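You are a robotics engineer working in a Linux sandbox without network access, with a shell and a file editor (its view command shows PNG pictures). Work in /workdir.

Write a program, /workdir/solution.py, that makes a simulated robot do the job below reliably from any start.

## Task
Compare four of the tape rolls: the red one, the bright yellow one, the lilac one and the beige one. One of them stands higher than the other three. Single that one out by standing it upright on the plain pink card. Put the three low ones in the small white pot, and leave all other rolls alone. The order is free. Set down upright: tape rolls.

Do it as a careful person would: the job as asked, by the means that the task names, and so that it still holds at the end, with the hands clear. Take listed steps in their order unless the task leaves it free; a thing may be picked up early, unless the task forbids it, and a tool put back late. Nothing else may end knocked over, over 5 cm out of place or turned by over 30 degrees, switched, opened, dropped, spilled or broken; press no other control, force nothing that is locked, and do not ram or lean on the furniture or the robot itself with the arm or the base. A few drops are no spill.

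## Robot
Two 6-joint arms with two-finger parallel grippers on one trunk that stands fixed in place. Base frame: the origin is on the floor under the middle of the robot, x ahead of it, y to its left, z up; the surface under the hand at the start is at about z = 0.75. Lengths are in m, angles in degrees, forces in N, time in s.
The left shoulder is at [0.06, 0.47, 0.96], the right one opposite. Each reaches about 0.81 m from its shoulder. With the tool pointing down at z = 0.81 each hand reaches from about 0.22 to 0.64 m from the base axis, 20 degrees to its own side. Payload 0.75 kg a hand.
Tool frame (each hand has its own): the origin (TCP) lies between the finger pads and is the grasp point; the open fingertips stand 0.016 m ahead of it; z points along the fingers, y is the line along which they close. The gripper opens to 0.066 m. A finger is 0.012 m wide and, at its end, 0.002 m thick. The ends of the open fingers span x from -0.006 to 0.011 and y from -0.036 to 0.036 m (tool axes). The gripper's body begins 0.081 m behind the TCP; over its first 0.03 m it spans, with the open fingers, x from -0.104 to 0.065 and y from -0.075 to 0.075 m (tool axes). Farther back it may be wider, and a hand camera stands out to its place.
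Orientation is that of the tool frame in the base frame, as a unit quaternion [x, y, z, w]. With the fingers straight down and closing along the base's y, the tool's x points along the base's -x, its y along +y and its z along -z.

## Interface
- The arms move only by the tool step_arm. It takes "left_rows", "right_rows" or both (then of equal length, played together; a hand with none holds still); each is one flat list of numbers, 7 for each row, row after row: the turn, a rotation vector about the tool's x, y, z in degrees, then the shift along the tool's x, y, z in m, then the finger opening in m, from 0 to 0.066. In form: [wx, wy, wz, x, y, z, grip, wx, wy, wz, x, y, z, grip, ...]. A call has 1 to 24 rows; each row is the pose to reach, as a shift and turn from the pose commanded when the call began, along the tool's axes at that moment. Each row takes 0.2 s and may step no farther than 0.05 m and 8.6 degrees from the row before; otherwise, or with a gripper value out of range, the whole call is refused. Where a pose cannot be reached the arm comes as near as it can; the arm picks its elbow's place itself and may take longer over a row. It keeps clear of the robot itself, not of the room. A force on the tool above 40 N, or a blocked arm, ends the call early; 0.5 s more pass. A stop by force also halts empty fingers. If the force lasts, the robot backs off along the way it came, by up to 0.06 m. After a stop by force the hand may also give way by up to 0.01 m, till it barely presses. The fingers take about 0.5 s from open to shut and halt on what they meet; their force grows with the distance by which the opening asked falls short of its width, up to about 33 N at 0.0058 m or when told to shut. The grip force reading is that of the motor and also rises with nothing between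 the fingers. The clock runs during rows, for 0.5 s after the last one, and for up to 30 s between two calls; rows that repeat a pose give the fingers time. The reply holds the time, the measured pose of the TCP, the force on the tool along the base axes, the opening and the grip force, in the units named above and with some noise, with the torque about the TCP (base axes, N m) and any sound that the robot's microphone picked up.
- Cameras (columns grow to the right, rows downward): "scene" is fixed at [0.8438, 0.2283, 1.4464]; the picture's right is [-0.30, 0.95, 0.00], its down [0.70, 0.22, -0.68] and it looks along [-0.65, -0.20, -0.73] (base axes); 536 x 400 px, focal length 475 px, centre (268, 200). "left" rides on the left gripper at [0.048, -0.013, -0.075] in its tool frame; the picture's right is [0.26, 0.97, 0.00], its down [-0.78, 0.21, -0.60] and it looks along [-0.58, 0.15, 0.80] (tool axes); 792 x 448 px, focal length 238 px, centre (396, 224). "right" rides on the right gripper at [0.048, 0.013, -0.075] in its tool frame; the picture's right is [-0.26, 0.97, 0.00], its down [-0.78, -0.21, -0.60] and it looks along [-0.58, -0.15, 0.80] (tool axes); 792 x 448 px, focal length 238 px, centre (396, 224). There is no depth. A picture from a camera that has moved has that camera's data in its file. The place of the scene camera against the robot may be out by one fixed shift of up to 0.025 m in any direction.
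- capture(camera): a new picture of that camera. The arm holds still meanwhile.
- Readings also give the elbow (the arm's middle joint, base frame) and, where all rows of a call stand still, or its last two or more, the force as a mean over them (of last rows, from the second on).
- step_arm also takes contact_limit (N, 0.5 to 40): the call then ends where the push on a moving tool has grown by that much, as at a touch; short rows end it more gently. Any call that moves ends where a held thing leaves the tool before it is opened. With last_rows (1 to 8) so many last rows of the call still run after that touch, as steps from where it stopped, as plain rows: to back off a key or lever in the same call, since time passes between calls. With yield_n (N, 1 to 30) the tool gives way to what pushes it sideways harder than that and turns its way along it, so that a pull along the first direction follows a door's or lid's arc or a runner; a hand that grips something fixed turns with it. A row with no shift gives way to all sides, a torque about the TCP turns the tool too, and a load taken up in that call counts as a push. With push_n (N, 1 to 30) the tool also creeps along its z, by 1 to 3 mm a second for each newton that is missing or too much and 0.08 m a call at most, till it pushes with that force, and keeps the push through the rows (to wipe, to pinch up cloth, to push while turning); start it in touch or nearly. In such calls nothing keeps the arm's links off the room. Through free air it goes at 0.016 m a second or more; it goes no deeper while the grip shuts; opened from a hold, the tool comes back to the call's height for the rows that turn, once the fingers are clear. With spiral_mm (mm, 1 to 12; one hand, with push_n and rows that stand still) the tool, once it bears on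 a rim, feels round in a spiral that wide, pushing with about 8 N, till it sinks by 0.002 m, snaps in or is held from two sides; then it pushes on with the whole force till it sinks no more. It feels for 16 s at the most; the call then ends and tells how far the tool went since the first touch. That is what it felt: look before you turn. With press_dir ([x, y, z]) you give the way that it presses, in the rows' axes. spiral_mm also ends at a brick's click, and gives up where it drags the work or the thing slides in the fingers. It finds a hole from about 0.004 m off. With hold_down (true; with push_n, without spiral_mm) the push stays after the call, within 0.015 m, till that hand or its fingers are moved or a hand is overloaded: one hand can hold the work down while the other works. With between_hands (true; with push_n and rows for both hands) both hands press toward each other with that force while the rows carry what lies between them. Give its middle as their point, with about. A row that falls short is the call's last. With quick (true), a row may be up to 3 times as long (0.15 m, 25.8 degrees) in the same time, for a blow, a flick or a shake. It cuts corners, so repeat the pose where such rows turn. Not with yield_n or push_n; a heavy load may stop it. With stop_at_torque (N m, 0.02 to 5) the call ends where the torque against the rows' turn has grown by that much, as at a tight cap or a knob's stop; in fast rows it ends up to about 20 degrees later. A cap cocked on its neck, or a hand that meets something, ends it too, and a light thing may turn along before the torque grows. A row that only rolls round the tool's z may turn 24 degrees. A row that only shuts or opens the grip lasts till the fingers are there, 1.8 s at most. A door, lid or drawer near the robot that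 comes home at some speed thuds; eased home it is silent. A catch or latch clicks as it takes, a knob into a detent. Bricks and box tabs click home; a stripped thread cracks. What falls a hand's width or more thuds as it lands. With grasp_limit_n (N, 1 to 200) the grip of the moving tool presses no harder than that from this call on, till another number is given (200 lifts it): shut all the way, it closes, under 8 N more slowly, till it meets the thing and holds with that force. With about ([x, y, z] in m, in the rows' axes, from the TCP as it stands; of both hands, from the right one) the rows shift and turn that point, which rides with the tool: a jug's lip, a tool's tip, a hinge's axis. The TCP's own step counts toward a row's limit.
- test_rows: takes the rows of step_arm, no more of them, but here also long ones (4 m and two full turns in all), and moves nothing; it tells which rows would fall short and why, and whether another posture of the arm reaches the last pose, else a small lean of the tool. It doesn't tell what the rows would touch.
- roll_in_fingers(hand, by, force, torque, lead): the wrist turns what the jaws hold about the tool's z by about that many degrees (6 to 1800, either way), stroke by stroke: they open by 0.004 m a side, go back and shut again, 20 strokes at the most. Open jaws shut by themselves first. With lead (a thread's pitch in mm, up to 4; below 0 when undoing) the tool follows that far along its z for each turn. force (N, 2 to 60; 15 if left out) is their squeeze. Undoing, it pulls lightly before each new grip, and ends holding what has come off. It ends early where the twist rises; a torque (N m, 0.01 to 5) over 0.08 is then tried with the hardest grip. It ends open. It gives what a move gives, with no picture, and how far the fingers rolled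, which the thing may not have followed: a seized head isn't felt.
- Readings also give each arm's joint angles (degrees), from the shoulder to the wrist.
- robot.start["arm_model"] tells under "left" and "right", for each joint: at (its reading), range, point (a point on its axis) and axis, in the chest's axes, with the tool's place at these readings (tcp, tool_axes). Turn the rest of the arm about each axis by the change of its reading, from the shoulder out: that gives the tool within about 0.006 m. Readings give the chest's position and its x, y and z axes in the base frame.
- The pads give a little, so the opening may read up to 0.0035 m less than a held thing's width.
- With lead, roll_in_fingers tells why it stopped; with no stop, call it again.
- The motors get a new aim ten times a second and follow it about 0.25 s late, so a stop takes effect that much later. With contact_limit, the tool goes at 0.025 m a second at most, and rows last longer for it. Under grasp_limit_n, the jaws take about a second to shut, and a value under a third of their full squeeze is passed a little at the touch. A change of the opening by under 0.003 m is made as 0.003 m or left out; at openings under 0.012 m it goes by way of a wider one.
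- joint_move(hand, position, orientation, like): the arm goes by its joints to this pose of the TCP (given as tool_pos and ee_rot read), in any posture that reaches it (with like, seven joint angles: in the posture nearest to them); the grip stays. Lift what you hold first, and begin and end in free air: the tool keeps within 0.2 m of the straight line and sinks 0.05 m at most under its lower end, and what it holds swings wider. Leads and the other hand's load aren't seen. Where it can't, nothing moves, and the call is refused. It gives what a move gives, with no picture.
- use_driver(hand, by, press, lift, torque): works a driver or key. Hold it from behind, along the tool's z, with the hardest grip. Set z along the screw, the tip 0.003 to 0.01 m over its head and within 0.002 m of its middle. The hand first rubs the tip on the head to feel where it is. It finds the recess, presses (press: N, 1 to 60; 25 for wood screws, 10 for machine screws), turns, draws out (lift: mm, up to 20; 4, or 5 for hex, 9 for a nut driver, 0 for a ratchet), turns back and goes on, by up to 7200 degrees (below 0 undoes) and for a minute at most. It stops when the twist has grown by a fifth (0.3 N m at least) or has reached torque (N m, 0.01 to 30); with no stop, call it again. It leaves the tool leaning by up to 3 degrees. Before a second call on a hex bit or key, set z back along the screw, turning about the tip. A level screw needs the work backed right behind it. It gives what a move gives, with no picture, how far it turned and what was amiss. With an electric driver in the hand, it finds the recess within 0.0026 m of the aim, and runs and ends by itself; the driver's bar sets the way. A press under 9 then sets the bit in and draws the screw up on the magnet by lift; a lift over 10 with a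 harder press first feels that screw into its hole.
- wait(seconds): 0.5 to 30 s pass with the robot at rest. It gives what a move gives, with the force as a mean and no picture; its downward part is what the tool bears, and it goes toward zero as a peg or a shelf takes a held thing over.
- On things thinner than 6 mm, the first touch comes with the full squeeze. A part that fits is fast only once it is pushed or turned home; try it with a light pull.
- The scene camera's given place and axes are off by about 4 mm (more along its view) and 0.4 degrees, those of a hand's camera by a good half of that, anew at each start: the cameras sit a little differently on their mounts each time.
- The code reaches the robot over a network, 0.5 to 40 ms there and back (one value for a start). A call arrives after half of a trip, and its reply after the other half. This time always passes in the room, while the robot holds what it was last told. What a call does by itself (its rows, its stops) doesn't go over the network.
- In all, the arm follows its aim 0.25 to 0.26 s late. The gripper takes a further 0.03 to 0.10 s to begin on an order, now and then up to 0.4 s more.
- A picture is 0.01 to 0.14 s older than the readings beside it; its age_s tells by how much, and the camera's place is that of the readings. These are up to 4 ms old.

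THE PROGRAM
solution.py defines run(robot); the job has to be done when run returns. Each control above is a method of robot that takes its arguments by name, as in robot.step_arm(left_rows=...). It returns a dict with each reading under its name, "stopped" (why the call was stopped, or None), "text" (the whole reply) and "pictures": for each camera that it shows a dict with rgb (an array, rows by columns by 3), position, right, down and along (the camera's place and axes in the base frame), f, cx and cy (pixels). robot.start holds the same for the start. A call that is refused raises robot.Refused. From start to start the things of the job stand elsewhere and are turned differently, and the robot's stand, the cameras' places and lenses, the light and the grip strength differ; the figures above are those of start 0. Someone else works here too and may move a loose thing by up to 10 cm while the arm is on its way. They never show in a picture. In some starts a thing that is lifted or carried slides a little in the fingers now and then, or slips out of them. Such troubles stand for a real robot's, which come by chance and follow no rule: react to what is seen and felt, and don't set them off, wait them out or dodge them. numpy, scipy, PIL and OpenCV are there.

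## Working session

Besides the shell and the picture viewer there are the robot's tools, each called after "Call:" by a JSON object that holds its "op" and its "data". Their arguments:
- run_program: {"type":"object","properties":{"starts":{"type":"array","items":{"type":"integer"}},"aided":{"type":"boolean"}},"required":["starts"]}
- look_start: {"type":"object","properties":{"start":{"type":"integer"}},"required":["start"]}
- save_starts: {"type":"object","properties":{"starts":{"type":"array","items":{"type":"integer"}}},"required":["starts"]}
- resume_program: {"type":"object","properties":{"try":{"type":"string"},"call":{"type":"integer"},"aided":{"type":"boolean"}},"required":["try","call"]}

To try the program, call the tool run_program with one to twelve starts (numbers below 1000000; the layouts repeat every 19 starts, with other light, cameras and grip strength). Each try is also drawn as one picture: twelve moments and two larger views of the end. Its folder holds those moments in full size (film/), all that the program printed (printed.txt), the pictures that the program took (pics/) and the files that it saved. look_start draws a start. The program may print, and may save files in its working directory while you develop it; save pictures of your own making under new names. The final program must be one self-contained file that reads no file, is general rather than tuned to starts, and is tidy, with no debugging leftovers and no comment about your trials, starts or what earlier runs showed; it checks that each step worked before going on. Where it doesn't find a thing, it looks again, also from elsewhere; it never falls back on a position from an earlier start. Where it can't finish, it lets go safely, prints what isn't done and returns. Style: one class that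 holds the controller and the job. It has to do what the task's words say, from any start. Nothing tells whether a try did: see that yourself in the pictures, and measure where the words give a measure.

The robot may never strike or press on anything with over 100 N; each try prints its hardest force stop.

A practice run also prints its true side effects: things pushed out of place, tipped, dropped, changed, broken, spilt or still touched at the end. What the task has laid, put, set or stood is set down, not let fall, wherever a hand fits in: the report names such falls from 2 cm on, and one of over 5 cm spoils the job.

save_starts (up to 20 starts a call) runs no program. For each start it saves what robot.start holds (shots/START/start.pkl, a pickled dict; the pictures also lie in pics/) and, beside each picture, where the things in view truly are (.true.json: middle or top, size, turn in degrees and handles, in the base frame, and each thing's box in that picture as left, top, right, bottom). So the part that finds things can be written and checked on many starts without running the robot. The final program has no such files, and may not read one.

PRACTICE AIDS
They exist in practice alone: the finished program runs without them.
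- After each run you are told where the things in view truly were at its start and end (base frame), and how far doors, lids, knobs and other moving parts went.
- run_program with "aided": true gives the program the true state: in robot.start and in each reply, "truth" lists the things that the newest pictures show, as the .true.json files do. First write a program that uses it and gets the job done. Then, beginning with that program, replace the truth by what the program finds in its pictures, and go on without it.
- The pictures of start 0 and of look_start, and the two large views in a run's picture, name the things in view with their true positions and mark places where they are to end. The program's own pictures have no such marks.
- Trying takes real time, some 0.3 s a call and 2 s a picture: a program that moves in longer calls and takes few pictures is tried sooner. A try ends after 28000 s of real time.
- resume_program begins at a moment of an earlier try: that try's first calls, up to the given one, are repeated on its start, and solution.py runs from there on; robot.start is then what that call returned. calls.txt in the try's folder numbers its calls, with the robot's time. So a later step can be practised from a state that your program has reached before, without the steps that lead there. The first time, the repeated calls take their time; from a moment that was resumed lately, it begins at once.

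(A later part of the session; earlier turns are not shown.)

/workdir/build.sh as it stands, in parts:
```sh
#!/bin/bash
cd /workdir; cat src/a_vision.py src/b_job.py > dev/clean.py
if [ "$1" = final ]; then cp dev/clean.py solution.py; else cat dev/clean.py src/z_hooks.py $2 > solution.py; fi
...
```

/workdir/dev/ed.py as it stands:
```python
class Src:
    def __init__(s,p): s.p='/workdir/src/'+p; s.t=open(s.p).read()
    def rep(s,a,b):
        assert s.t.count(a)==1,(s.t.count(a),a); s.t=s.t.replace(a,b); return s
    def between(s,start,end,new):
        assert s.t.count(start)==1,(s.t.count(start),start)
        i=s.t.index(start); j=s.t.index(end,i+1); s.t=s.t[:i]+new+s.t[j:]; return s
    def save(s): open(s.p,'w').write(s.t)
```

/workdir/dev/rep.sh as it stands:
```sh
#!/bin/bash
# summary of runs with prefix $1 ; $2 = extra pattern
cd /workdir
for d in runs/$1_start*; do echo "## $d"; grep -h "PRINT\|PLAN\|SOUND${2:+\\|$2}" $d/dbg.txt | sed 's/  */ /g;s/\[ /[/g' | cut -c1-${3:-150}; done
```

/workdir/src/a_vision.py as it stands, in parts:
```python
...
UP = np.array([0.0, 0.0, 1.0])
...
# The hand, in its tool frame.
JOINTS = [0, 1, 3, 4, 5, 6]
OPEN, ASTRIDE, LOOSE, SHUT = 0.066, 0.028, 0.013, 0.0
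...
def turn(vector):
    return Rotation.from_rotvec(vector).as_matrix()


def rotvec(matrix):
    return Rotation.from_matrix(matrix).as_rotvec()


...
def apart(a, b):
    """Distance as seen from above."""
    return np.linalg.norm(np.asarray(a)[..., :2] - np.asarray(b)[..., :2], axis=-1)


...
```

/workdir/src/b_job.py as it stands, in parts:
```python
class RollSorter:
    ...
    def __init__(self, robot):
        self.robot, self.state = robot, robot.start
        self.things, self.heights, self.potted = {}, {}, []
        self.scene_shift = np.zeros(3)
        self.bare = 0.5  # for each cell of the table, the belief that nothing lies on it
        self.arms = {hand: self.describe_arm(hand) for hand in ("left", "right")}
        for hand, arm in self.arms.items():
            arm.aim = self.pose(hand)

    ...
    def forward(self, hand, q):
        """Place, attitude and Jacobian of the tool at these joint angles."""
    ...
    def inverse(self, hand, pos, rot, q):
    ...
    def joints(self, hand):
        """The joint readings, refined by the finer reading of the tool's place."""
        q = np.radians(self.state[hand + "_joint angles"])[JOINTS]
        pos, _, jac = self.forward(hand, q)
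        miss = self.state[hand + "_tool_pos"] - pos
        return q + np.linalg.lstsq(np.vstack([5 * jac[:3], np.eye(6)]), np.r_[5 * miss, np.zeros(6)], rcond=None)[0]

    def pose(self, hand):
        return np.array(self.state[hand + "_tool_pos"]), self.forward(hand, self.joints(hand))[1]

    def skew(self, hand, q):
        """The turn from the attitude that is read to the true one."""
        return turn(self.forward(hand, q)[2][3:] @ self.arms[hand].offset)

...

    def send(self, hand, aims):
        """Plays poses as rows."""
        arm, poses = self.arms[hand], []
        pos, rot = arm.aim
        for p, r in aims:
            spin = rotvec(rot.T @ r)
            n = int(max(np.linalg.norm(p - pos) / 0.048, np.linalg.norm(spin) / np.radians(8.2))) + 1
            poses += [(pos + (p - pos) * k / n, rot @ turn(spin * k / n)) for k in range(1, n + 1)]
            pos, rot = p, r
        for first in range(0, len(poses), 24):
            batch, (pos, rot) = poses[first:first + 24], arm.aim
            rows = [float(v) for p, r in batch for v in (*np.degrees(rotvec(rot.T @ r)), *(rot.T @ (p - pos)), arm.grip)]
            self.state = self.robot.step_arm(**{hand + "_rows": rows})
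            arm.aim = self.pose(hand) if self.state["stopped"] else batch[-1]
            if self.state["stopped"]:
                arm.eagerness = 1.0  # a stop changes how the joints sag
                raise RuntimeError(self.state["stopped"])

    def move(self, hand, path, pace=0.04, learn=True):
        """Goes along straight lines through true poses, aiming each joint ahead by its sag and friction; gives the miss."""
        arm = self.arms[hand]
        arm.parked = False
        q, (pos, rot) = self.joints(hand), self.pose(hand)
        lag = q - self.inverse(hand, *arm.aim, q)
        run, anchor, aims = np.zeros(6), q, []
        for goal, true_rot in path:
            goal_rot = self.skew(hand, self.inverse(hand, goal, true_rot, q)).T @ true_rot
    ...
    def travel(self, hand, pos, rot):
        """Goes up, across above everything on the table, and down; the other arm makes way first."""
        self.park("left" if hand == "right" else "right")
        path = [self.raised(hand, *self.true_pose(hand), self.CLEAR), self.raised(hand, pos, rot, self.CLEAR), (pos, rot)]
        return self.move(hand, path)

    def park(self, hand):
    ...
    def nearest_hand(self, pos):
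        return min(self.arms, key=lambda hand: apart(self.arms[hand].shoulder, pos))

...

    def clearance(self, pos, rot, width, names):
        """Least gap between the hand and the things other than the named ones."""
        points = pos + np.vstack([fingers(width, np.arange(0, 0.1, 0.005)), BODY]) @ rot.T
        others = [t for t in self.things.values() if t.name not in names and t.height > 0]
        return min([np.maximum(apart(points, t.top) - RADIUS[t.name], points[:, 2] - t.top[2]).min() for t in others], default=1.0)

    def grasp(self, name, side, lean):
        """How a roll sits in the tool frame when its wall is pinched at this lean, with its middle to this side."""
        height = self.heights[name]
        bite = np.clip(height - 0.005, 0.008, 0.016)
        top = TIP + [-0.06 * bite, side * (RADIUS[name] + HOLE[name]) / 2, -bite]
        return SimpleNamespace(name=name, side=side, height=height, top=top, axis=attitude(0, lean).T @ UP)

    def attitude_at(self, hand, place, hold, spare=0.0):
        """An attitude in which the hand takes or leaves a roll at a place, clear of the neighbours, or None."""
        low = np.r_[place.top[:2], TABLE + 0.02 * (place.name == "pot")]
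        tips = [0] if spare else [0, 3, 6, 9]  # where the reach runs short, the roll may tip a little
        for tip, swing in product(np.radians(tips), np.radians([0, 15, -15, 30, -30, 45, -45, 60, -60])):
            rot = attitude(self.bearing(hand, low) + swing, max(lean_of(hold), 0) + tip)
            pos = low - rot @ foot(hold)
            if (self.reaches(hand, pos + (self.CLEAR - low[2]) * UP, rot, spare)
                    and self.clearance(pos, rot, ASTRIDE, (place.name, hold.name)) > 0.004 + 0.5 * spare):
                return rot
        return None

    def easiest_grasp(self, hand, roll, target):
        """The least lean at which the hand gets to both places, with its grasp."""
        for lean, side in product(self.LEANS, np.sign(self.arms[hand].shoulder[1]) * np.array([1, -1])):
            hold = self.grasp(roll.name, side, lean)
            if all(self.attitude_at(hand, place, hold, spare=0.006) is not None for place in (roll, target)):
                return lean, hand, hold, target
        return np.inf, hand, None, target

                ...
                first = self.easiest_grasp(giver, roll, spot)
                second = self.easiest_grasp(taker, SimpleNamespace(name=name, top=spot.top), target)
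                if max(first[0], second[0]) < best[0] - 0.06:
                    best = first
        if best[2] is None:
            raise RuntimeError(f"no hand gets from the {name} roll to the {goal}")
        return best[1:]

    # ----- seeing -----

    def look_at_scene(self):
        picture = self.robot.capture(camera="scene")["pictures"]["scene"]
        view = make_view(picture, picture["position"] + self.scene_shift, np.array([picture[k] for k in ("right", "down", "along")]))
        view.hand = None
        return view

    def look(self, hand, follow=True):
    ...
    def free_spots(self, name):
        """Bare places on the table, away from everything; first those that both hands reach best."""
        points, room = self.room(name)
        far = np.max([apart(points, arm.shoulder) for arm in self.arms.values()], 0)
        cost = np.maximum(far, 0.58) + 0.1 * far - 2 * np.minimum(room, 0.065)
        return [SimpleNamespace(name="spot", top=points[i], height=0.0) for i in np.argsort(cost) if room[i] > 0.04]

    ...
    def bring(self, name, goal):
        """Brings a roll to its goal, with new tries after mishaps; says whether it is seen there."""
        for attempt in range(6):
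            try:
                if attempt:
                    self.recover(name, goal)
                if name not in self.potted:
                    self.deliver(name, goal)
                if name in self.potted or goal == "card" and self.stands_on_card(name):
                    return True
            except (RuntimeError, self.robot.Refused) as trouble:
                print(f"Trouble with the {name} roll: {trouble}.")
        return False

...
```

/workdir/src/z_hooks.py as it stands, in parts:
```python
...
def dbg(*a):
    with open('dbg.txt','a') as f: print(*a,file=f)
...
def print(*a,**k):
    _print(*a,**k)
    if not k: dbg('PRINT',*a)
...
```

```bash
cd /workdir; cat > dev/e3.py <<'E'
from ed import Src
b=Src('b_job.py')
b.between("    def send(self","    def move(self",'''    def rows(self, hand, poses):
        """Poses as the argument that the robot takes."""
        (pos, rot), grip = self.arms[hand].aim, self.arms[hand].grip
        return {hand + "_rows": [float(v) for p, r in poses for v in (*np.degrees(rotvec(rot.T @ r)), *(rot.T @ (p - pos)), grip)]}

    def send(self, hand, aims):
        """Plays poses in steps that the robot accepts."""
        arm, poses = self.arms[hand], []
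        pos, rot = arm.aim
        for p, r in aims:
            spin = rotvec(rot.T @ r)
            n = int(max(np.linalg.norm(p - pos) / 0.048, np.linalg.norm(spin) / np.radians(8.2))) + 1
            poses += [(pos + (p - pos) * k / n, rot @ turn(spin * k / n)) for k in range(1, n + 1)]
            pos, rot = p, r
        for first in range(0, len(poses), 24):
            batch = poses[first:first + 24]
            self.state = self.robot.step_arm(**self.rows(hand, batch))
            arm.aim = batch[-1]
            if self.state["stopped"]:
                arm.aim, arm.eagerness = self.pose(hand), 1.0  # a stop changes how the joints sag
                raise RuntimeError(self.state["stopped"])
            if "out of reach" in self.state["text"]:
                arm.aim, arm.eagerness = self.forward(hand, self.joints(hand) - arm.sag)[:2], 0.7
                raise RuntimeError(f"the {hand} hand fell short of its aim")

''')
b.rep("""        self.park("left" if hand == "right" else "right")
        path""","""        self.park(OTHER[hand])
        path""")
b.rep("""    def clearance(self""",'''    def clears_body(self, hand, pos, rot, spare):
        """Near the robot's own stand, asks whether the hand may go down to this pose."""
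        if pos[0] > 0.3:
            return True
        self.park(OTHER[hand])
        q = self.inverse(hand, pos, rot, self.joints(hand))
        (here, here_rot), pos, rot = self.arms[hand].aim, pos - [spare + 0.001, 0, 0], self.skew(hand, q).T @ rot
        path = [(here + 0.05 * UP, here_rot), (pos + 0.13 * UP, rot), (pos, rot)]
        return "fall short" not in self.robot.test_rows(**self.rows(hand, path))["text"]

    def clearance(self''')
b.rep("""> 0.004 + 0.5 * spare):""","""> 0.004 + 0.5 * spare
                    and self.clears_body(hand, pos + 0.02 * UP * (place.name == "pot"), rot, spare)):""")
b.between("    def easiest_grasp(self","    # ----- seeing",'''    def easiest_grasp(self, hands, roll, target):
        """The least lean at which one of the hands gets to both places, with that hand and its grasp."""
        hands = sorted(hands, key=lambda hand: apart([roll.top, target.top], self.arms[hand].shoulder).max())
        for lean, hand, side in product(self.LEANS, hands, (self.side, -self.side)):
            hold = self.grasp(roll.name, side * np.sign(self.arms[hand].shoulder[1]), lean)
            if all(self.attitude_at(hand, place, hold, spare=0.006) is not None for place in (target, roll)):
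                return lean, hand, hold, target
        return np.inf, None, None, target

    def plan(self, name, goal):
        """Hand, grasp and destination for a roll: the goal, or a free spot from which the other hand can take it there."""
        roll, target = self.things[name], self.things[goal]
        best = self.easiest_grasp(self.arms, roll, target)
        giver, taker = self.nearest_hand(roll.top), self.nearest_hand(target.top)
        if best[0] > self.EASY_LEAN and giver != taker:
            for spot in self.free_spots(name)[:1]:
                first = self.easiest_grasp([giver], roll, spot)
                second = self.easiest_grasp([taker], SimpleNamespace(name=name, top=spot.top), target)
                if max(first[0], second[0]) < best[0] - 0.06:
                    best = first
        if best[1] is None:
            raise RuntimeError(f"no hand gets from the {name} roll to the {goal}")
        return best[1:]

''')
b.rep("""        self.bare = 0.5""","""        self.side = 1  # which of a roll's two walls is preferred
        self.bare = 0.5""")
b.rep("""        for attempt in range(6):
            try:
""","""        for attempt in range(7):
            self.side = -1 if attempt in (2, 5) else 1
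            try:
""")
b.rep("""for hand in ("left", "right")}""","""for hand in OTHER}""")
b.save()
a=Src('a_vision.py'); a.rep("JOINTS = [","OTHER = {\"left\": \"right\", \"right\": \"left\"}\nJOINTS = [").save()
E
python3 dev/e3.py; ./build.sh dev
```

```text
(no output)
```

Call:
{"op": "run_program", "data": {"starts": [10,20,21,24,25,31], "aided": true}}

```text
start 10: the program ran to its end; ended at 142 s after 150 calls; force stops 0; side effects: none; picture: runs/018_start10/film.png
truly, at the start (base frame, m): wide map tape roll middle [0.226, 0.055, 0.772], turned 94.0 degrees; pink journalling card middle [0.415, 0.179, 0.75], turned 167.0 degrees; spare red tape roll middle [0.26, 0.17, 0.757], turned 41.0 degrees; white cup top [0.397, 0.004, 0.754], turned 65.0 degrees; spare lilac tape roll middle [0.317, -0.167, 0.757], turned -112.0 degrees; spare mustard tape roll middle [0.31, -0.031, 0.757], turned -80.0 degrees; small white pot middle [0.397, 0.004, 0.785], turned 65.0 degrees; curl of backing paper middle [0.566, 0.112, 0.753], its own corners [[0.595, 0.122, 0.75], [0.547, 0.085, 0.75], [0.547, 0.085, 0.756], [0.595, 0.122, 0.756]], 77% lying open; black journal pen middle [0.497, 0.444, 0.755], turned -88.0 degrees; double-sided tape roll middle [0.538, -0.288, 0.754], turned 177.0 degrees; small kraft tape roll middle [0.61, -0.173, 0.756], turned -168.0 degrees; wide lime tape roll middle [0.681, 0.341, 0.766], turned 67.0 degrees; playground photo middle [0.611, -0.258, 0.751], its own corners [[0.549, -0.23, 0.751], [0.563, -0.306, 0.751], [0.673, -0.285, 0.751], [0.659, -0.21, 0.751]], 100% lying open; meadow sticker photo middle [0.566, 0.473, 0.751], turned -90.0 degrees; botanical book page middle [0.608, -0.278, 0.75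], its own corners [[0.52, -0.24, 0.75], [0.555, -0.358, 0.75], [0.697, -0.316, 0.75], [0.662, -0.198, 0.75]], 100% lying open; squared page middle [0.705, 0.079, 0.754], turned to 180.0 degrees (shut 0.0, open 180.0)
truly, at the end (base frame, m): wide map tape roll middle [0.416, 0.18, 0.773], turned 123.0 degrees; pink journalling card middle [0.415, 0.179, 0.75], turned 167.0 degrees; white cup top [0.397, 0.004, 0.754], turned 65.0 degrees; spare lilac tape roll middle [0.402, 0.004, 0.791], turned -97.0 degrees; spare mustard tape roll middle [0.401, 0.006, 0.776], turned -77.0 degrees; pen cap middle [0.499, 0.39, 0.756], turned -88.0 degrees; black journal pen middle [0.497, 0.444, 0.755], turned -88.0 degrees; double-sided tape roll middle [0.538, -0.288, 0.754], turned 177.0 degrees; meadow sticker photo middle [0.566, 0.473, 0.751], turned -90.0 degrees; botanical book page middle [0.608, -0.278, 0.75], its own corners [[0.52, -0.24, 0.75], [0.555, -0.358, 0.75], [0.697, -0.316, 0.75], [0.662, -0.198, 0.75]], 100% lying open; playground photo middle [0.611, -0.258, 0.751], its own corners [[0.549, -0.23, 0.751], [0.563, -0.306, 0.751], [0.673, -0.285, 0.751], [0.659, -0.21, 0.751]], 100% lying open; small white pot middle [0.397, 0.004, 0.785], turned 65.0 degrees; poem page middle [0.635, -0.356, 0.751], its own corners [[0.583, -0.245, 0.751], [0.516, -0.385, 0.75], [0.687, -0.465, 0.763], [0.755, -0.328, 0.75]], 100% lying open
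truly, parts that move: squared page turns from 0 (shut) to 180 (open) degrees: 180 at the start, 180 to 180 on the way, 180 at the end; bead page marker turns from -100 (shut) to 100 (open) degrees: 0.4 at the start, 0.4 to 0.4 on the way, 0.4 at the end; bead page marker turns from -100 (shut) to 100 (open) degrees: 0.4 at the start, 0.4 to 0.4 on the way, 0.4 at the end; journal front cover turns from 0 (shut) to 180 (open) degrees: 180 at the start, 180 to 180 on the way, 180 at the end; checked page turns from 0 (shut) to 180 (open) degrees: -0 at the start, -0 to -0 on the way, -0 at the end; tea-stained page turns from 0 (shut) to 180 (open) degrees: -0 at the start, -0 to -0 on the way, -0 at the end; blue page turns from 0 (shut) to 180 (open) degrees: -0 at the start, -0 to -0 on the way, -0 at the end
Heights in mm: lilac 15, red 15, yellow 15, beige 44

start 20: the program ran to its end; ended at 144 s after 140 calls; force stops 0; side effects: none; picture: runs/018_start20/film.png
truly, at the start (base frame, m): wide map tape roll middle [0.247, -0.049, 0.772], turned -84.0 degrees; pink journalling card middle [0.439, 0.224, 0.75], turned -3.0 degrees; spare red tape roll middle [0.285, 0.181, 0.757], turned 50.0 degrees; white cup top [0.419, -0.004, 0.754], turned -160.0 degrees; spare lilac tape roll middle [0.288, -0.277, 0.757], turned -67.0 degrees; spare mustard tape roll middle [0.318, -0.063, 0.757], turned 35.0 degrees; small white pot middle [0.419, -0.004, 0.785], turned -160.0 degrees; curl of backing paper middle [0.566, 0.112, 0.753], its own corners [[0.595, 0.122, 0.75], [0.547, 0.085, 0.75], [0.547, 0.085, 0.756], [0.595, 0.122, 0.756]], 77% lying open; pen cap middle [0.499, 0.39, 0.756], turned -88.0 degrees; bead page marker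 middle [0.592, 0.029, 0.755], turned to 0.4 degrees (shut -100.0, open 100.0); double-sided tape roll middle [0.538, -0.288, 0.754], turned 177.0 degrees; bead page marker middle [0.593, 0.013, 0.755], turned to 0.4 degrees (shut -100.0, open 100.0); small kraft tape roll middle [0.61, -0.173, 0.756], turned -168.0 degrees; black journal pen middle [0.497, 0.444, 0.755], turned -88.0 degrees; playground photo middle [0.611, -0.258, 0.751], its own corners [[0.549, -0.23, 0.751], [0.563, -0.306, 0.751], [0.673, -0.285, 0.751], [0.659, -0.21, 0.751]], 100% lying open; botanical book page middle [0.608, -0.278, 0.75], its own corners [[0.52, -0.24, 0.75], [0.555, -0.358, 0.75], [0.697, -0.316, 0.75], [0.662, -0.198, 0.75]], 100% lying open
truly, at the end (base frame, m): wide map tape roll middle [0.439, 0.225, 0.773], turned -77.0 degrees; pink journalling card middle [0.439, 0.224, 0.75], turned -3.0 degrees; spare red tape roll middle [0.422, -0.005, 0.791], turned 40.0 degrees; white cup top [0.417, -0.004, 0.754], turned -157.0 degrees; spare lilac tape roll middle [0.414, -0.003, 0.761], turned -44.0 degrees; spare mustard tape roll middle [0.42, -0.005, 0.776], turned 77.0 degrees; pen cap middle [0.499, 0.39, 0.756], turned -88.0 degrees; black journal pen middle [0.497, 0.444, 0.755], turned -88.0 degrees; double-sided tape roll middle [0.538, -0.288, 0.754], turned 177.0 degrees; meadow sticker photo middle [0.566, 0.473, 0.751], turned -90.0 degrees; botanical book page middle [0.608, -0.278, 0.75], its own corners [[0.52, -0.24, 0.75], [0.555, -0.358, 0.75], [0.697, -0.316, 0.75], [0.662, -0.198, 0.75]], 100% lying open; beach sticker photo middle [0.566, 0.557, 0.751], turned -90.0 degrees; playground photo middle [0.611, -0.258, 0.751], its own corners [[0.549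, -0.23, 0.751], [0.563, -0.306, 0.751], [0.673, -0.285, 0.751], [0.659, -0.21, 0.751]], 100% lying open; poem page middle [0.635, -0.356, 0.751], its own corners [[0.583, -0.245, 0.751], [0.516, -0.385, 0.75], [0.687, -0.465, 0.763], [0.755, -0.328, 0.75]], 100% lying open; small white pot middle [0.417, -0.004, 0.785], turned -157.0 degrees
truly, parts that move: bead page marker turns from -100 (shut) to 100 (open) degrees: 0.4 at the start, 0.4 to 0.4 on the way, 0.4 at the end; bead page marker turns from -100 (shut) to 100 (open) degrees: 0.4 at the start, 0.4 to 0.4 on the way, 0.4 at the end; bead page marker turns from -100 (shut) to 100 (open) degrees: 0.4 at the start, 0.4 to 0.4 on the way, 0.4 at the end; squared page turns from 0 (shut) to 180 (open) degrees: 180 at the start, 180 to 180 on the way, 180 at the end; journal front cover turns from 0 (shut) to 180 (open) degrees: 180 at the start, 180 to 180 on the way, 180 at the end; checked page turns from 0 (shut) to 180 (open) degrees: -0 at the start, -0 to -0 on the way, -0 at the end; tea-stained page turns from 0 (shut) to 180 (open) degrees: -0 at the start, -0 to -0 on the way, -0 at the end; blue page turns from 0 (shut) to 180 (open) degrees: -0 at the start, -0 to -0 on the way, -0 at the end
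Heights in mm: red 15, lilac 15, yellow 15, beige 45

start 21: the program ran to its end; ended at 148 s after 141 calls; force stops 1, the hardest at 40 N; side effects: none; picture: runs/018_start21/film.png
truly, at the start (base frame, m): wide map tape roll middle [0.285, 0.01, 0.772], turned -164.0 degrees; pink journalling card middle [0.401, 0.208, 0.75], turned -63.0 degrees; spare red tape roll middle [0.305, 0.115, 0.757], turned -115.0 degrees; white cup top [0.401, 0.023, 0.754], turned 152.0 degrees; spare lilac tape roll middle [0.379, -0.156, 0.757], turned 108.0 degrees; spare mustard tape roll middle [0.255, -0.094, 0.757], turned -137.0 degrees; small white pot middle [0.401, 0.023, 0.785], turned 152.0 degrees; curl of backing paper middle [0.566, 0.112, 0.753], its own corners [[0.595, 0.122, 0.75], [0.547, 0.085, 0.75], [0.547, 0.085, 0.756], [0.595, 0.122, 0.756]], 77% lying open; double-sided tape roll middle [0.538, -0.288, 0.754], turned 177.0 degrees; small kraft tape roll middle [0.61, -0.173, 0.756], turned -168.0 degrees; bead page marker middle [0.593, 0.013, 0.755], turned to 0.4 degrees (shut -100.0, open 100.0); playground photo middle [0.611, -0.258, 0.751], its own corners [[0.549, -0.23, 0.751], [0.563, -0.306, 0.751], [0.673, -0.285, 0.751], [0.659, -0.21, 0.751]], 100% lying open; botanical book page middle [0.608, -0.278, 0.75], its own corners [[0.52, -0.24, 0.75], [0.555, -0.358, 0.75], [0.697, -0.316, 0.75], [0.662, -0.198, 0.75]], 100% lying open; black tape roll middle [0.669, -0.167, 0.756], turned 145.0 degrees; navy tape roll middle [0.665, -0.244, 0.757], turned -74.0 degrees
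truly, at the end (base frame, m): wide map tape roll middle [0.402, 0.207, 0.773], turned -135.0 degrees; pink journalling card middle [0.401, 0.208, 0.75], turned -63.0 degrees; white cup top [0.401, 0.023, 0.754], turned 151.0 degrees; spare lilac tape roll middle [0.405, 0.023, 0.791], turned 123.0 degrees; spare mustard tape roll middle [0.406, 0.025, 0.776], turned -99.0 degrees; pen cap middle [0.499, 0.39, 0.756], turned -88.0 degrees; black journal pen middle [0.497, 0.444, 0.755], turned -88.0 degrees; double-sided tape roll middle [0.538, -0.288, 0.754], turned 177.0 degrees; meadow sticker photo middle [0.566, 0.473, 0.751], turned -90.0 degrees; small white pot middle [0.401, 0.023, 0.785], turned 151.0 degrees; botanical book page middle [0.608, -0.278, 0.75], its own corners [[0.52, -0.24, 0.75], [0.555, -0.358, 0.75], [0.697, -0.316, 0.75], [0.662, -0.198, 0.75]], 100% lying open; beach sticker photo middle [0.566, 0.557, 0.751], turned -90.0 degrees; playground photo middle [0.611, -0.258, 0.751], its own corners [[0.549, -0.23, 0.751], [0.563, -0.306, 0.751], [0.673, -0.285, 0.751], [0.659, -0.21, 0.751]], 100% lying open; poem page middle [0.635, -0.356, 0.751], its own corners [[0.583, -0.245, 0.751], [0.516, -0.385, 0.75], [0.687, -0.465, 0.763], [0.755, -0.328, 0.75]], 100% lying open
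truly, parts that move: bead page marker turns from -100 (shut) to 100 (open) degrees: 0.4 at the start, 0.4 to 0.4 on the way, 0.4 at the end; bead page marker turns from -100 (shut) to 100 (open) degrees: 0.4 at the start, 0.4 to 0.4 on the way, 0.4 at the end; bead page marker turns from -100 (shut) to 100 (open) degrees: 0.4 at the start, 0.4 to 0.4 on the way, 0.4 at the end; squared page turns from 0 (shut) to 180 (open) degrees: 180 at the start, 180 to 180 on the way, 180 at the end; journal front cover turns from 0 (shut) to 180 (open) degrees: 180 at the start, 180 to 180 on the way, 180 at the end; checked page turns from 0 (shut) to 180 (open) degrees: -0 at the start, -0 to -0 on the way, -0 at the end; tea-stained page turns from 0 (shut) to 180 (open) degrees: -0 at the start, -0 to -0 on the way, -0 at the end; blue page turns from 0 (shut) to 180 (open) degrees: -0 at the start, -0 to -0 on the way, -0 at the end
Heights in mm: lilac 15, red 15, yellow 15, beige 45
Trouble with the yellow roll: stopped in row 1 (right hand): the force on the tool passed its limit at 40 N (the readings are from after the stop); the commanded pose is now the measured one.

start 24: the program ran to its end; ended at 166 s after 139 calls; force stops 0; side effects: none; picture: runs/018_start24/film.png
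truly, at the start (base frame, m): wide map tape roll middle [0.375, -0.003, 0.772], turned -73.0 degrees; pink journalling card middle [0.466, 0.144, 0.75], turned 124.0 degrees; spare red tape roll middle [0.374, 0.195, 0.757], turned 105.0 degrees; white cup top [0.495, -0.16, 0.754], turned 84.0 degrees; spare lilac tape roll middle [0.416, -0.288, 0.757], turned -66.0 degrees; spare mustard tape roll middle [0.325, -0.086, 0.757], turned 24.0 degrees; small white pot middle [0.495, -0.16, 0.785], turned 84.0 degrees; double-sided tape roll middle [0.588, -0.288, 0.754], turned 177.0 degrees; curl of backing paper middle [0.616, 0.112, 0.753], its own corners [[0.645, 0.122, 0.75], [0.597, 0.085, 0.75], [0.597, 0.085, 0.756], [0.645, 0.122, 0.756]], 77% lying open; bead page marker middle [0.642, 0.029, 0.755], turned to 0.4 degrees (shut -100.0, open 100.0); bead page marker middle [0.643, 0.012, 0.755], turned to 0.4 degrees (shut -100.0, open 100.0); small kraft tape roll middle [0.66, -0.173, 0.756], turned -168.0 degrees; playground photo middle [0.661, -0.258, 0.751], its own corners [[0.599, -0.231, 0.751], [0.613, -0.306, 0.751], [0.723, -0.285, 0.751], [0.709, -0.21, 0.751]], 100% lying open; botanical book page middle [0.658, -0.278, 0.75], its own corners [[0.57, -0.24, 0.75], [0.605, -0.358, 0.75], [0.747, -0.316, 0.75], [0.712, -0.198, 0.75]], 100% lying open; pen cap middle [0.549, 0.39, 0.756], turned -88.0 degrees
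truly, at the end (base frame, m): wide map tape roll middle [0.467, 0.144, 0.773], turned -55.0 degrees; pink journalling card middle [0.466, 0.144, 0.75], turned 124.0 degrees; spare red tape roll middle [0.5, -0.164, 0.791], turned 81.0 degrees; white cup top [0.495, -0.16, 0.754], turned 84.0 degrees; spare lilac tape roll middle [0.499, -0.161, 0.761], turned -54.0 degrees; spare mustard tape roll middle [0.499, -0.163, 0.776], turned 6.0 degrees; pen cap middle [0.549, 0.39, 0.756], turned -88.0 degrees; small white pot middle [0.495, -0.16, 0.785], turned 84.0 degrees; black journal pen middle [0.547, 0.444, 0.755], turned -88.0 degrees; double-sided tape roll middle [0.588, -0.288, 0.754], turned 177.0 degrees; meadow sticker photo middle [0.616, 0.473, 0.751], turned -90.0 degrees
truly, parts that move: bead page marker turns from -100 (shut) to 100 (open) degrees: 0.4 at the start, 0.4 to 0.4 on the way, 0.4 at the end; bead page marker turns from -100 (shut) to 100 (open) degrees: 0.4 at the start, 0.4 to 0.4 on the way, 0.4 at the end; bead page marker turns from -100 (shut) to 100 (open) degrees: 0.4 at the start, 0.4 to 0.4 on the way, 0.4 at the end; squared page turns from 0 (shut) to 180 (open) degrees: 180 at the start, 180 to 180 on the way, 180 at the end; journal front cover turns from 0 (shut) to 180 (open) degrees: 180 at the start, 180 to 180 on the way, 180 at the end; checked page turns from 0 (shut) to 180 (open) degrees: -0 at the start, -0 to -0 on the way, -0 at the end; tea-stained page turns from 0 (shut) to 180 (open) degrees: -0 at the start, -0 to -0 on the way, -0 at the end; blue page turns from 0 (shut) to 180 (open) degrees: -0 at the start, -0 to -0 on the way, -0 at the end
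Heights in mm: lilac 14, red 15, yellow 15, beige 44

start 25: the program ran to its end; ended at 168 s after 139 calls; force stops 0; side effects: none; picture: runs/018_start25/film.png
truly, at the start (base frame, m): wide map tape roll middle [0.335, 0.028, 0.772], turned 113.0 degrees; pink journalling card middle [0.431, 0.12, 0.75], turned -177.0 degrees; spare red tape roll middle [0.388, 0.251, 0.757], turned -77.0 degrees; spare lilac tape roll middle [0.465, -0.289, 0.757], turned -30.0 degrees; spare mustard tape roll middle [0.337, -0.093, 0.757], turned 157.0 degrees; small white pot middle [0.543, -0.088, 0.785], turned 15.0 degrees; curl of backing paper middle [0.666, 0.112, 0.753], its own corners [[0.695, 0.122, 0.75], [0.647, 0.085, 0.75], [0.647, 0.085, 0.756], [0.695, 0.122, 0.756]], 77% lying open
truly, at the end (base frame, m): wide map tape roll middle [0.433, 0.119, 0.773], turned 128.0 degrees; pink journalling card middle [0.431, 0.12, 0.75], turned -177.0 degrees; spare red tape roll middle [0.546, -0.087, 0.791], turned -126.0 degrees; white cup top [0.543, -0.088, 0.754], turned 15.0 degrees; spare lilac tape roll middle [0.545, -0.086, 0.761], turned -18.0 degrees; spare mustard tape roll middle [0.548, -0.089, 0.776], turned 148.0 degrees; pen cap middle [0.599, 0.39, 0.756], turned -88.0 degrees; small white pot middle [0.543, -0.088, 0.785], turned 15.0 degrees; double-sided tape roll middle [0.638, -0.288, 0.754], turned 177.0 degrees
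truly, parts that move: bead page marker turns from -100 (shut) to 100 (open) degrees: 0.4 at the start, 0.4 to 0.4 on the way, 0.4 at the end; bead page marker turns from -100 (shut) to 100 (open) degrees: 0.4 at the start, 0.4 to 0.4 on the way, 0.4 at the end; bead page marker turns from -100 (shut) to 100 (open) degrees: 0.4 at the start, 0.4 to 0.4 on the way, 0.4 at the end; squared page turns from 0 (shut) to 180 (open) degrees: 180 at the start, 180 to 180 on the way, 180 at the end; journal front cover turns from 0 (shut) to 180 (open) degrees: 180 at the start, 180 to 180 on the way, 180 at the end; checked page turns from 0 (shut) to 180 (open) degrees: -0 at the start, -0 to -0 on the way, -0 at the end; tea-stained page turns from 0 (shut) to 180 (open) degrees: -0 at the start, -0 to -0 on the way, -0 at the end; blue page turns from 0 (shut) to 180 (open) degrees: -0 at the start, -0 to -0 on the way, -0 at the end
Heights in mm: lilac 14, red 15, yellow 15, beige 44

start 31: the program ran to its end; ended at 155 s after 144 calls; force stops 0; side effects: none; picture: runs/018_start31/film.png
truly, at the start (base frame, m): wide map tape roll middle [0.291, 0.105, 0.772], turned 105.0 degrees; pink journalling card middle [0.488, 0.225, 0.75], turned -17.0 degrees; spare red tape roll middle [0.371, 0.234, 0.757], turned -154.0 degrees; spare lilac tape roll middle [0.373, -0.257, 0.757], turned -92.0 degrees; spare mustard tape roll middle [0.333, -0.071, 0.757], turned 83.0 degrees; small white pot middle [0.455, 0.017, 0.785], turned -113.0 degrees; curl of backing paper middle [0.616, 0.162, 0.753], its own corners [[0.645, 0.172, 0.75], [0.597, 0.135, 0.75], [0.597, 0.135, 0.756], [0.645, 0.172, 0.756]], 77% lying open; bead page marker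 middle [0.642, 0.079, 0.755], turned to 0.4 degrees (shut -100.0, open 100.0); bead page marker middle [0.643, 0.062, 0.755], turned to 0.4 degrees (shut -100.0, open 100.0)
truly, at the end (base frame, m): wide map tape roll middle [0.489, 0.222, 0.773], turned 134.0 degrees; pink journalling card middle [0.488, 0.225, 0.75], turned -17.0 degrees; white cup top [0.455, 0.017, 0.754], turned -113.0 degrees; spare lilac tape roll middle [0.461, 0.019, 0.791], turned -72.0 degrees; spare mustard tape roll middle [0.461, 0.019, 0.776], turned 95.0 degrees; pen cap middle [0.549, 0.44, 0.756], turned -88.0 degrees; black journal pen middle [0.547, 0.494, 0.755], turned -88.0 degrees; double-sided tape roll middle [0.588, -0.238, 0.754], turned 177.0 degrees; small white pot middle [0.455, 0.017, 0.785], turned -113.0 degrees
truly, parts that move: bead page marker turns from -100 (shut) to 100 (open) degrees: 0.4 at the start, 0.4 to 0.4 on the way, 0.4 at the end; bead page marker turns from -100 (shut) to 100 (open) degrees: 0.4 at the start, 0.4 to 0.4 on the way, 0.4 at the end; squared page turns from 0 (shut) to 180 (open) degrees: 180 at the start, 180 to 180 on the way, 180 at the end; journal front cover turns from 0 (shut) to 180 (open) degrees: 180 at the start, 180 to 180 on the way, 180 at the end; checked page turns from 0 (shut) to 180 (open) degrees: -0 at the start, -0 to -0 on the way, -0 at the end; tea-stained page turns from 0 (shut) to 180 (open) degrees: -0 at the start, -0 to -0 on the way, -0 at the end; blue page turns from 0 (shut) to 180 (open) degrees: -0 at the start, -0 to -0 on the way, -0 at the end
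Heights in mm: lilac 14, red 15, yellow 15, beige 44
```

```bash
cd /workdir; grep -B14 -A12 "PRINT Trouble" runs/018_start21/dbg.txt | sed 's/  */ /g;s/\[ /[/g' | cut -c1-200; dev/rep.sh 018 "RELEASE" 190
```

```text
right t 60.7 goal [0.2481 -0.086 0.7678] err [0.3 -1.1 -0.3] [-0.2 0. 0.1] F [1.3, 2.7, 4.8] w 0.0281 elb 107.0 T yellow [0.255, -0.094, 0.757] tilt 0 z [0.75, 0.765] 
GRIP right 0.0 -> 0.0078 t 61.7 T yellow [0.255, -0.094, 0.758] tilt 1 z [0.75, 0.766] T pot [0.401, 0.023, 0.785] tilt 0 z [0.75, 0.82]
right t 62.9 goal [0.2488 -0.087 0.7873] err [2.1 0.3 0. ] [-0.4 -0.1 -0.1] F [-1.1, 0.9, -8.5] w 0.0074 elb 106.2 T yellow [0.258, -0.094, 0.778] tilt 2 z [0.77, 0.786] 
 PIC 19 right call 64
 held [1.6 -18. 4.8] axis [-0.8 1.5] match 0.85 col 1.00 T yellow [0.258, -0.094, 0.778] tilt 2 z [0.77, 0.786]
right t 66.2 goal [0.4299 -0.0138 0.896 ] err [1.4 0.6 0.4] [0.2 -0.2 -0. ] F [-20.5, -23.8, -3.9] w 0.0074 elb 46.4 T yellow [0.445, -0.02, 0.885] tilt 2 z [0.877, 0.893] 
 PIC 20 right call 66
 held [1.9 -18.1 4.7] axis [-1.5 0.5] match 0.85 col 1.00 T yellow [0.445, -0.02, 0.885] tilt 2 z [0.877, 0.893]
 find pot [0.4028 0.0206 0.8211] h 0.0700 match 0.67 seen 1.00 col 1.00 dT [1.8 -2.4 1.1] skew [-2.4 -3.7 0.9] cpu 0.57
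right t 70.1 goal [0.3911 0.0256 0.8736] err [-1.1 -1.8 -6.9] [-0.9 0.4 0.2] F [-14.4, -17.1, 0.3] w 0.0074 elb 31.7 T yellow [0.401, 0.022, 0.847] tilt 13 z [0.834, 0.859] 
 PIC 21 right call 69
 held [1.5 -17.9 4.4] axis [13.1 -2.3] match 0.99 col 1.00 T yellow [0.401, 0.022, 0.847] tilt 13 z [0.834, 0.859]
 find pot [0.4022 0.0186 0.8235] h 0.0700 match 0.73 seen 0.63 col 1.00 dT [1.2 -4.4 3.5] skew [-2.2 -3.7 0.5] cpu 0.21
right t 71.6 goal [0.3906 0.0235 0.8596] err [0.1 -2.1 -7.5] [-0.9 0.8 -0. ] F [-19.7, -21.3, -1.8] w 0.0074 elb 34.9 T yellow [0.402, 0.019, 0.832] tilt 14 z [0.82, 0.844] stopped in row 1 (right han
PRINT Trouble with the yellow roll: stopped in row 1 (right hand): the force on the tool passed its limit at 40 N (the readings are from after the stop); the commanded pose is now the measured one.
right t 75.0 goal [0.4336 -0.015 0.896 ] err [2.2 0.1 7.5] [0.5 -0.6 -0.5] F [21.7, 24.3, 0.5] w 0.0074 elb 49.8 T yellow [0.45, -0.021, 0.892] tilt 3 z [0.883, 0.901] 
 PIC 22 right call 73
 held [1.6 -17.9 4.2] axis [-3.7 -1.2] match 0.84 col 1.00 T yellow [0.45, -0.021, 0.892] tilt 3 z [0.883, 0.901]
 find pot [0.403 0.0225 0.8205] h 0.0700 match 0.75 seen 1.00 col 1.00 dT [2. -0.5 0.5] skew [-2.4 -3.7 0.9] cpu 0.22
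right t 76.5 goal [0.4342 -0.0115 0.896 ] err [1. 1.7 10.7] [0.8 -1.1 0.5] F [-19.4, -22.1, -3.8] w 0.0074 elb 48.2 T yellow [0.449, -0.015, 0.896] tilt 4 z [0.886, 0.905] 
 PIC 23 right call 75
 held [1.7 -18.1 4.3] axis [-4.2 -1.6] match 0.83 col 1.00 T yellow [0.449, -0.015, 0.896] tilt 4 z [0.886, 0.905]
 find pot [0.4025 0.0211 0.8205] h 0.0700 match 0.66 seen 1.00 col 1.00 dT [1.5 -1.9 0.5] skew [-2.4 -3.7 0.9] cpu 0.26
right t 80.2 goal [0.3905 0.026 0.8726] err [-2.3 -0.7 -1.8] [-0.1 0.3 0.5] F [-18.3, -23.0, -0.9] w 0.0074 elb 32.5 T yellow [0.4, 0.024, 0.851] tilt 13 z [0.838, 0.863] 
 PIC 24 right call 78
 held [1.6 -18.2 4.5] axis [12.8 -2.6] match 0.93 col 1.00 T yellow [0.4, 0.024, 0.851] tilt 13 z [0.838, 0.863]
 find pot [0.4025 0.0185 0.8236] h 0.0700 match 0.76 seen 0.64 col 1.00 dT [1.5 -4.5 3.6] skew [-2.2 -3.7 0.5] cpu 0.22
## runs/018_start10
PRINT Heights in mm: lilac 15, red 15, yellow 15, beige 44
PLAN red left lean 4 side 1.0 pot [0.3971 0.0019 0.8202] cpu 0.61
RELEASE T red [0.403, 0.006, 0.785] tilt 13 z [0.772, 0.798] T pot [0.397, 0.004, 0.785] tilt 0 z [0.75, 0.82] entry (np.float64(0.04280303977508619), array([0.003, 0.001, 0. ]))
PLAN yellow left lean 4 side 1.0 pot [0.3973 0.0021 0.8203] cpu 0.37
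RELEASE T yellow [0.403, 0.006, 0.785] tilt 14 z [0.771, 0.798] T pot [0.397, 0.004, 0.785] tilt 0 z [0.75, 0.82] entry (np.float64(0.04399100831115692), array([0.003, -0. , 0. ]))
PLAN lilac right lean 4 side -1.0 pot [0.3968 0.0017 0.8199] cpu 3.74
RELEASE T lilac [0.402, 0.002, 0.796] tilt 9 z [0.784, 0.808] T pot [0.397, 0.004, 0.785] tilt 0 z [0.75, 0.82] entry (np.float64(0.03280828133383032), array([0.003, -0.001, 0. ]))
PLAN beige left lean 4 side -1.0 card [0.414 0.178 0.75 ] cpu 7.12
RELEASE T beige [0.416, 0.18, 0.773] tilt 2 z [0.75, 0.797] 
## runs/018_start20
PRINT Heights in mm: red 15, lilac 15, yellow 15, beige 45
PLAN lilac right lean 6 side -1.0 pot [0.4195 -0.0043 0.8197] cpu 4.13
RELEASE T lilac [0.423, -0.005, 0.781] tilt 13 z [0.768, 0.795] T pot [0.419, -0.004, 0.785] tilt 0 z [0.75, 0.82] entry (np.float64(0.04249469356311294), array([0.004, 0.001, 0. ]))
PLAN yellow right lean 6 side -1.0 pot [0.4209 -0.0092 0.8232] cpu 0.00
RELEASE T yellow [0.421, -0.005, 0.783] tilt 14 z [0.77, 0.796] T pot [0.419, -0.004, 0.785] tilt 0 z [0.75, 0.82] entry (np.float64(0.043494009745434895), array([0.003, -0. , 0. ]))
PLAN red left lean 10 side 1.0 pot [0.4197 -0.01 0.8229] cpu 4.39
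RELEASE T red [0.424, -0.004, 0.796] tilt 9 z [0.785, 0.807] T pot [0.417, -0.004, 0.785] tilt 0 z [0.75, 0.82] entry (np.float64(0.031939967745358254), array([0.004, -0. , 0. ]))
PLAN beige left lean 4 side 1.0 card [0.438 0.224 0.75 ] cpu 0.92
RELEASE T beige [0.438, 0.224, 0.774] tilt 3 z [0.75, 0.798] 
## runs/018_start21
PRINT Heights in mm: lilac 15, red 15, yellow 15, beige 45
PLAN red left lean 4 side 1.0 pot [0.3983 0.0168 0.8191] cpu 0.45
RELEASE T red [0.404, 0.024, 0.782] tilt 14 z [0.768, 0.797] T pot [0.401, 0.023, 0.785] tilt 0 z [0.75, 0.82] entry (np.float64(0.046911814669145846), array([0.003, -0.001, 0. ]))
PLAN yellow right lean 8 side -1.0 pot [0.3972 0.0181 0.8185] cpu 3.73
PRINT Trouble with the yellow roll: stopped in row 1 (right hand): the force on the tool passed its limit at 40 N (the readings are from after the stop); the commanded pose is now the measur
RELEASE T yellow [0.406, 0.024, 0.784] tilt 13 z [0.771, 0.796] T pot [0.401, 0.023, 0.785] tilt 0 z [0.75, 0.82] entry (np.float64(0.04304733110651279), array([0.004, 0.002, 0. ]))
PLAN lilac right lean 10 side -1.0 pot [0.4016 0.0198 0.8188] cpu 0.01
RELEASE T lilac [0.406, 0.023, 0.799] tilt 8 z [0.787, 0.81] T pot [0.401, 0.023, 0.785] tilt 0 z [0.75, 0.82] entry (np.float64(0.031994389869336545), array([0.004, -0. , 0. ]))
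PLAN beige left lean 4 side 1.0 card [0.4 0.198 0.75 ] cpu 3.75
RELEASE T beige [0.402, 0.206, 0.774] tilt 3 z [0.75, 0.798] 
## runs/018_start24
PRINT Heights in mm: lilac 14, red 15, yellow 15, beige 44
PLAN lilac right lean 4 side -1.0 pot [0.4958 -0.1599 0.8209] cpu 0.00
RELEASE T lilac [0.499, -0.162, 0.785] tilt 14 z [0.772, 0.799] T pot [0.495, -0.16, 0.785] tilt 0 z [0.75, 0.82] entry (np.float64(0.04319468601031806), array([0.004, -0. , 0. ]))
PLAN yellow right lean 4 side -1.0 pot [0.4971 -0.158 0.818 ] cpu 0.00
RELEASE T yellow [0.499, -0.164, 0.786] tilt 13 z [0.772, 0.8] T pot [0.495, -0.16, 0.785] tilt 0 z [0.75, 0.82] entry (np.float64(0.04493488884668155), array([0.003, -0.001, 0. ]))
PLAN red left lean 18 side 1.0 spot [0.47 0. 0.75] cpu 0.09
RELEASE T red [0.468, -0.007, 0.758] tilt 2 z [0.75, 0.766] 
PLAN red right lean 18 side -1.0 pot [0.4969 -0.1578 0.818 ] cpu 0.02
RELEASE T red [0.499, -0.165, 0.799] tilt 14 z [0.785, 0.814] T pot [0.495, -0.16, 0.785] tilt 0 z [0.75, 0.82] entry (np.float64(0.03154963536573937), array([0.002, -0.002, 0. ]))
PLAN beige left lean 4 side 1.0 card [0.468 0.15 0.75 ] cpu 0.00
RELEASE T beige [0.467, 0.144, 0.774] tilt 2 z [0.75, 0.797] 
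## runs/018_start25
PRINT Heights in mm: lilac 14, red 15, yellow 15, beige 44
PLAN lilac right lean 16 side -1.0 pot [0.544 -0.0849 0.8201] cpu 0.01
RELEASE T lilac [0.549, -0.087, 0.789] tilt 13 z [0.775, 0.803] T pot [0.543, -0.088, 0.785] tilt 0 z [0.75, 0.82] entry (np.float64(0.03959646828523052), array([0.005, 0.002, 0. ]))
PLAN yellow right lean 16 side -1.0 pot [0.5437 -0.0864 0.8206] cpu 0.01
RELEASE T yellow [0.548, -0.09, 0.788] tilt 14 z [0.774, 0.801] T pot [0.543, -0.088, 0.785] tilt 0 z [0.75, 0.82] entry (np.float64(0.03952110040862646), array([0.005, 0.001, 0. ]))
PLAN red left lean 8 side 1.0 spot [0.41 -0.01 0.75] cpu 0.07
RELEASE T red [0.411, 0.001, 0.758] tilt 0 z [0.75, 0.765] 
PLAN red right lean 16 side -1.0 pot [0.544 -0.0861 0.82 ] cpu 0.01
RELEASE T red [0.547, -0.089, 0.798] tilt 14 z [0.784, 0.811] T pot [0.543, -0.088, 0.785] tilt 0 z [0.75, 0.82] entry (np.float64(0.03148271219824744), array([0.002, -0. , 0. ]))
PLAN beige left lean 4 side 1.0 card [0.434 0.116 0.75 ] cpu 0.00
RELEASE T beige [0.433, 0.119, 0.774] tilt 2 z [0.75, 0.797] 
## runs/018_start31
PRINT Heights in mm: lilac 14, red 15, yellow 15, beige 44
PLAN red left lean 10 side 1.0 pot [0.4581 0.0224 0.8206] cpu 0.01
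RELEASE T red [0.461, 0.019, 0.788] tilt 15 z [0.774, 0.803] T pot [0.455, 0.017, 0.785] tilt 0 z [0.75, 0.82] entry (np.float64(0.04176883864473527), array([0.004, -0. , 0. ]))
PLAN yellow left lean 14 side 1.0 pot [0.4586 0.0228 0.8201] cpu 0.01
RELEASE T yellow [0.461, 0.02, 0.794] tilt 13 z [0.78, 0.808] T pot [0.455, 0.017, 0.785] tilt 0 z [0.75, 0.82] entry (np.float64(0.03645041854579121), array([0.004, -0. , 0. ]))
PLAN lilac right lean 4 side -1.0 spot [0.36 0.01 0.75] cpu 0.05
RELEASE T lilac [0.361, 0.005, 0.758] tilt 1 z [0.75, 0.766] 
PLAN lilac left lean 10 side 1.0 pot [0.4586 0.0227 0.8199] cpu 0.01
RELEASE T lilac [0.462, 0.02, 0.796] tilt 9 z [0.784, 0.808] T pot [0.455, 0.017, 0.785] tilt 0 z [0.75, 0.82] entry (np.float64(0.03227180945645062), array([0.004, 0.001, 0. ]))
PLAN beige left lean 4 side 1.0 card [0.488 0.23 0.75 ] cpu 0.45
RELEASE T beige [0.489, 0.222, 0.774] tilt 2 z [0.75, 0.797] 
```

```bash
cd /workdir; cat > dev/s1.py <<'E'
import re,glob,sys,numpy as np
for p in sys.argv[1:]:
  for d in sorted(glob.glob(f'runs/{p}_*')):
    o=[]
    for h in('left','right'):
        R=[]
        for l in open(d+'/dbg.txt'):
            m=re.match(h+r' t .*F \[(.*?)\] w \S+ elb (\S+)',l)
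            if m: R.append((np.linalg.norm(eval(m[1])),float(m[2])))
        R=np.array(R); k=R[:,0]*np.sin(np.radians(R[:,1]/2))
        o.append('%s maxF %.0f at elb %.0f minelb %.0f  k90 %.1f kmax %.1f'%(h[0],R[:,0].max(),R[R[:,0].argmax(),1],R[:,1].min(),np.percentile(k,90),k[R[:,1]<70].max(initial=0)))
    print(d[5:],*o,sep=' | ')
E
python3 dev/s1.py 013 014 015 018
```

```text
013_start0 | l maxF 30 at elb 49 minelb 44  k90 11.4 kmax 12.4 | r maxF 20 at elb 67 minelb 62  k90 12.3 kmax 11.3
013_start3 | l maxF 27 at elb 54 minelb 47  k90 12.9 kmax 12.7 | r maxF 29 at elb 53 minelb 45  k90 11.9 kmax 12.7
014_start1 | l maxF 25 at elb 56 minelb 48  k90 10.4 kmax 11.5 | r maxF 35 at elb 28 minelb 14  k90 11.4 kmax 11.5
014_start11 | l maxF 29 at elb 58 minelb 52  k90 12.8 kmax 14.0 | r maxF 29 at elb 49 minelb 49  k90 13.0 kmax 13.8
014_start14 | l maxF 26 at elb 58 minelb 58  k90 12.2 kmax 12.9 | r maxF 23 at elb 63 minelb 62  k90 12.0 kmax 12.2
014_start15 | l maxF 30 at elb 50 minelb 45  k90 13.6 kmax 14.0 | r maxF 36 at elb 48 minelb 39  k90 13.9 kmax 14.7
014_start16 | l maxF 24 at elb 52 minelb 49  k90 11.0 kmax 12.0 | r maxF 30 at elb 50 minelb 50  k90 13.3 kmax 13.5
014_start2 | l maxF 30 at elb 49 minelb 49  k90 13.8 kmax 12.5 | r maxF 29 at elb 48 minelb 48  k90 13.5 kmax 13.4
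014_start4 | l maxF 24 at elb 66 minelb 54  k90 13.1 kmax 13.4 | r maxF 29 at elb 60 minelb 54  k90 13.2 kmax 14.4
014_start8 | l maxF 21 at elb 66 minelb 66  k90 11.2 kmax 11.3 | r maxF 28 at elb 47 minelb 47  k90 11.9 kmax 12.5
015_start10 | l maxF 29 at elb 48 minelb 46  k90 10.7 kmax 14.0 | r maxF 30 at elb 56 minelb 42  k90 12.6 kmax 14.1
015_start17 | l maxF 32 at elb 46 minelb 42  k90 12.1 kmax 12.9 | r maxF 25 at elb 62 minelb 57  k90 11.5 kmax 13.0
015_start2 | l maxF 27 at elb 56 minelb 56  k90 12.7 kmax 13.7 | r maxF 33 at elb 33 minelb 31  k90 13.3 kmax 13.6
015_start3 | l maxF 29 at elb 49 minelb 47  k90 12.5 kmax 12.6 | r maxF 29 at elb 52 minelb 44  k90 12.3 kmax 12.8
015_start7 | l maxF 30 at elb 47 minelb 42  k90 12.0 kmax 13.0 | r maxF 22 at elb 62 minelb 46  k90 11.2 kmax 11.5
015_start9 | l maxF 32 at elb 48 minelb 43  k90 13.6 kmax 14.1 | r maxF 30 at elb 56 minelb 39  k90 13.4 kmax 13.8
018_start10 | l maxF 26 at elb 64 minelb 48  k90 11.4 kmax 14.1 | r maxF 33 at elb 45 minelb 42  k90 12.2 kmax 12.7
018_start20 | l maxF 28 at elb 47 minelb 47  k90 11.0 kmax 12.3 | r maxF 37 at elb 38 minelb 33  k90 12.0 kmax 12.0
018_start21 | l maxF 28 at elb 58 minelb 55  k90 13.4 kmax 13.6 | r maxF 38 at elb 35 minelb 28  k90 13.7 kmax 14.5
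018_start24 | l maxF 26 at elb 49 minelb 44  k90 11.4 kmax 11.6 | r maxF 30 at elb 49 minelb 49  k90 13.0 kmax 13.1
018_start25 | l maxF 25 at elb 55 minelb 50  k90 12.1 kmax 12.5 | r maxF 28 at elb 53 minelb 44  k90 11.7 kmax 12.5
018_start31 | l maxF 31 at elb 47 minelb 44  k90 12.5 kmax 12.7 | r maxF 26 at elb 56 minelb 56  k90 13.0 kmax 12.2
```

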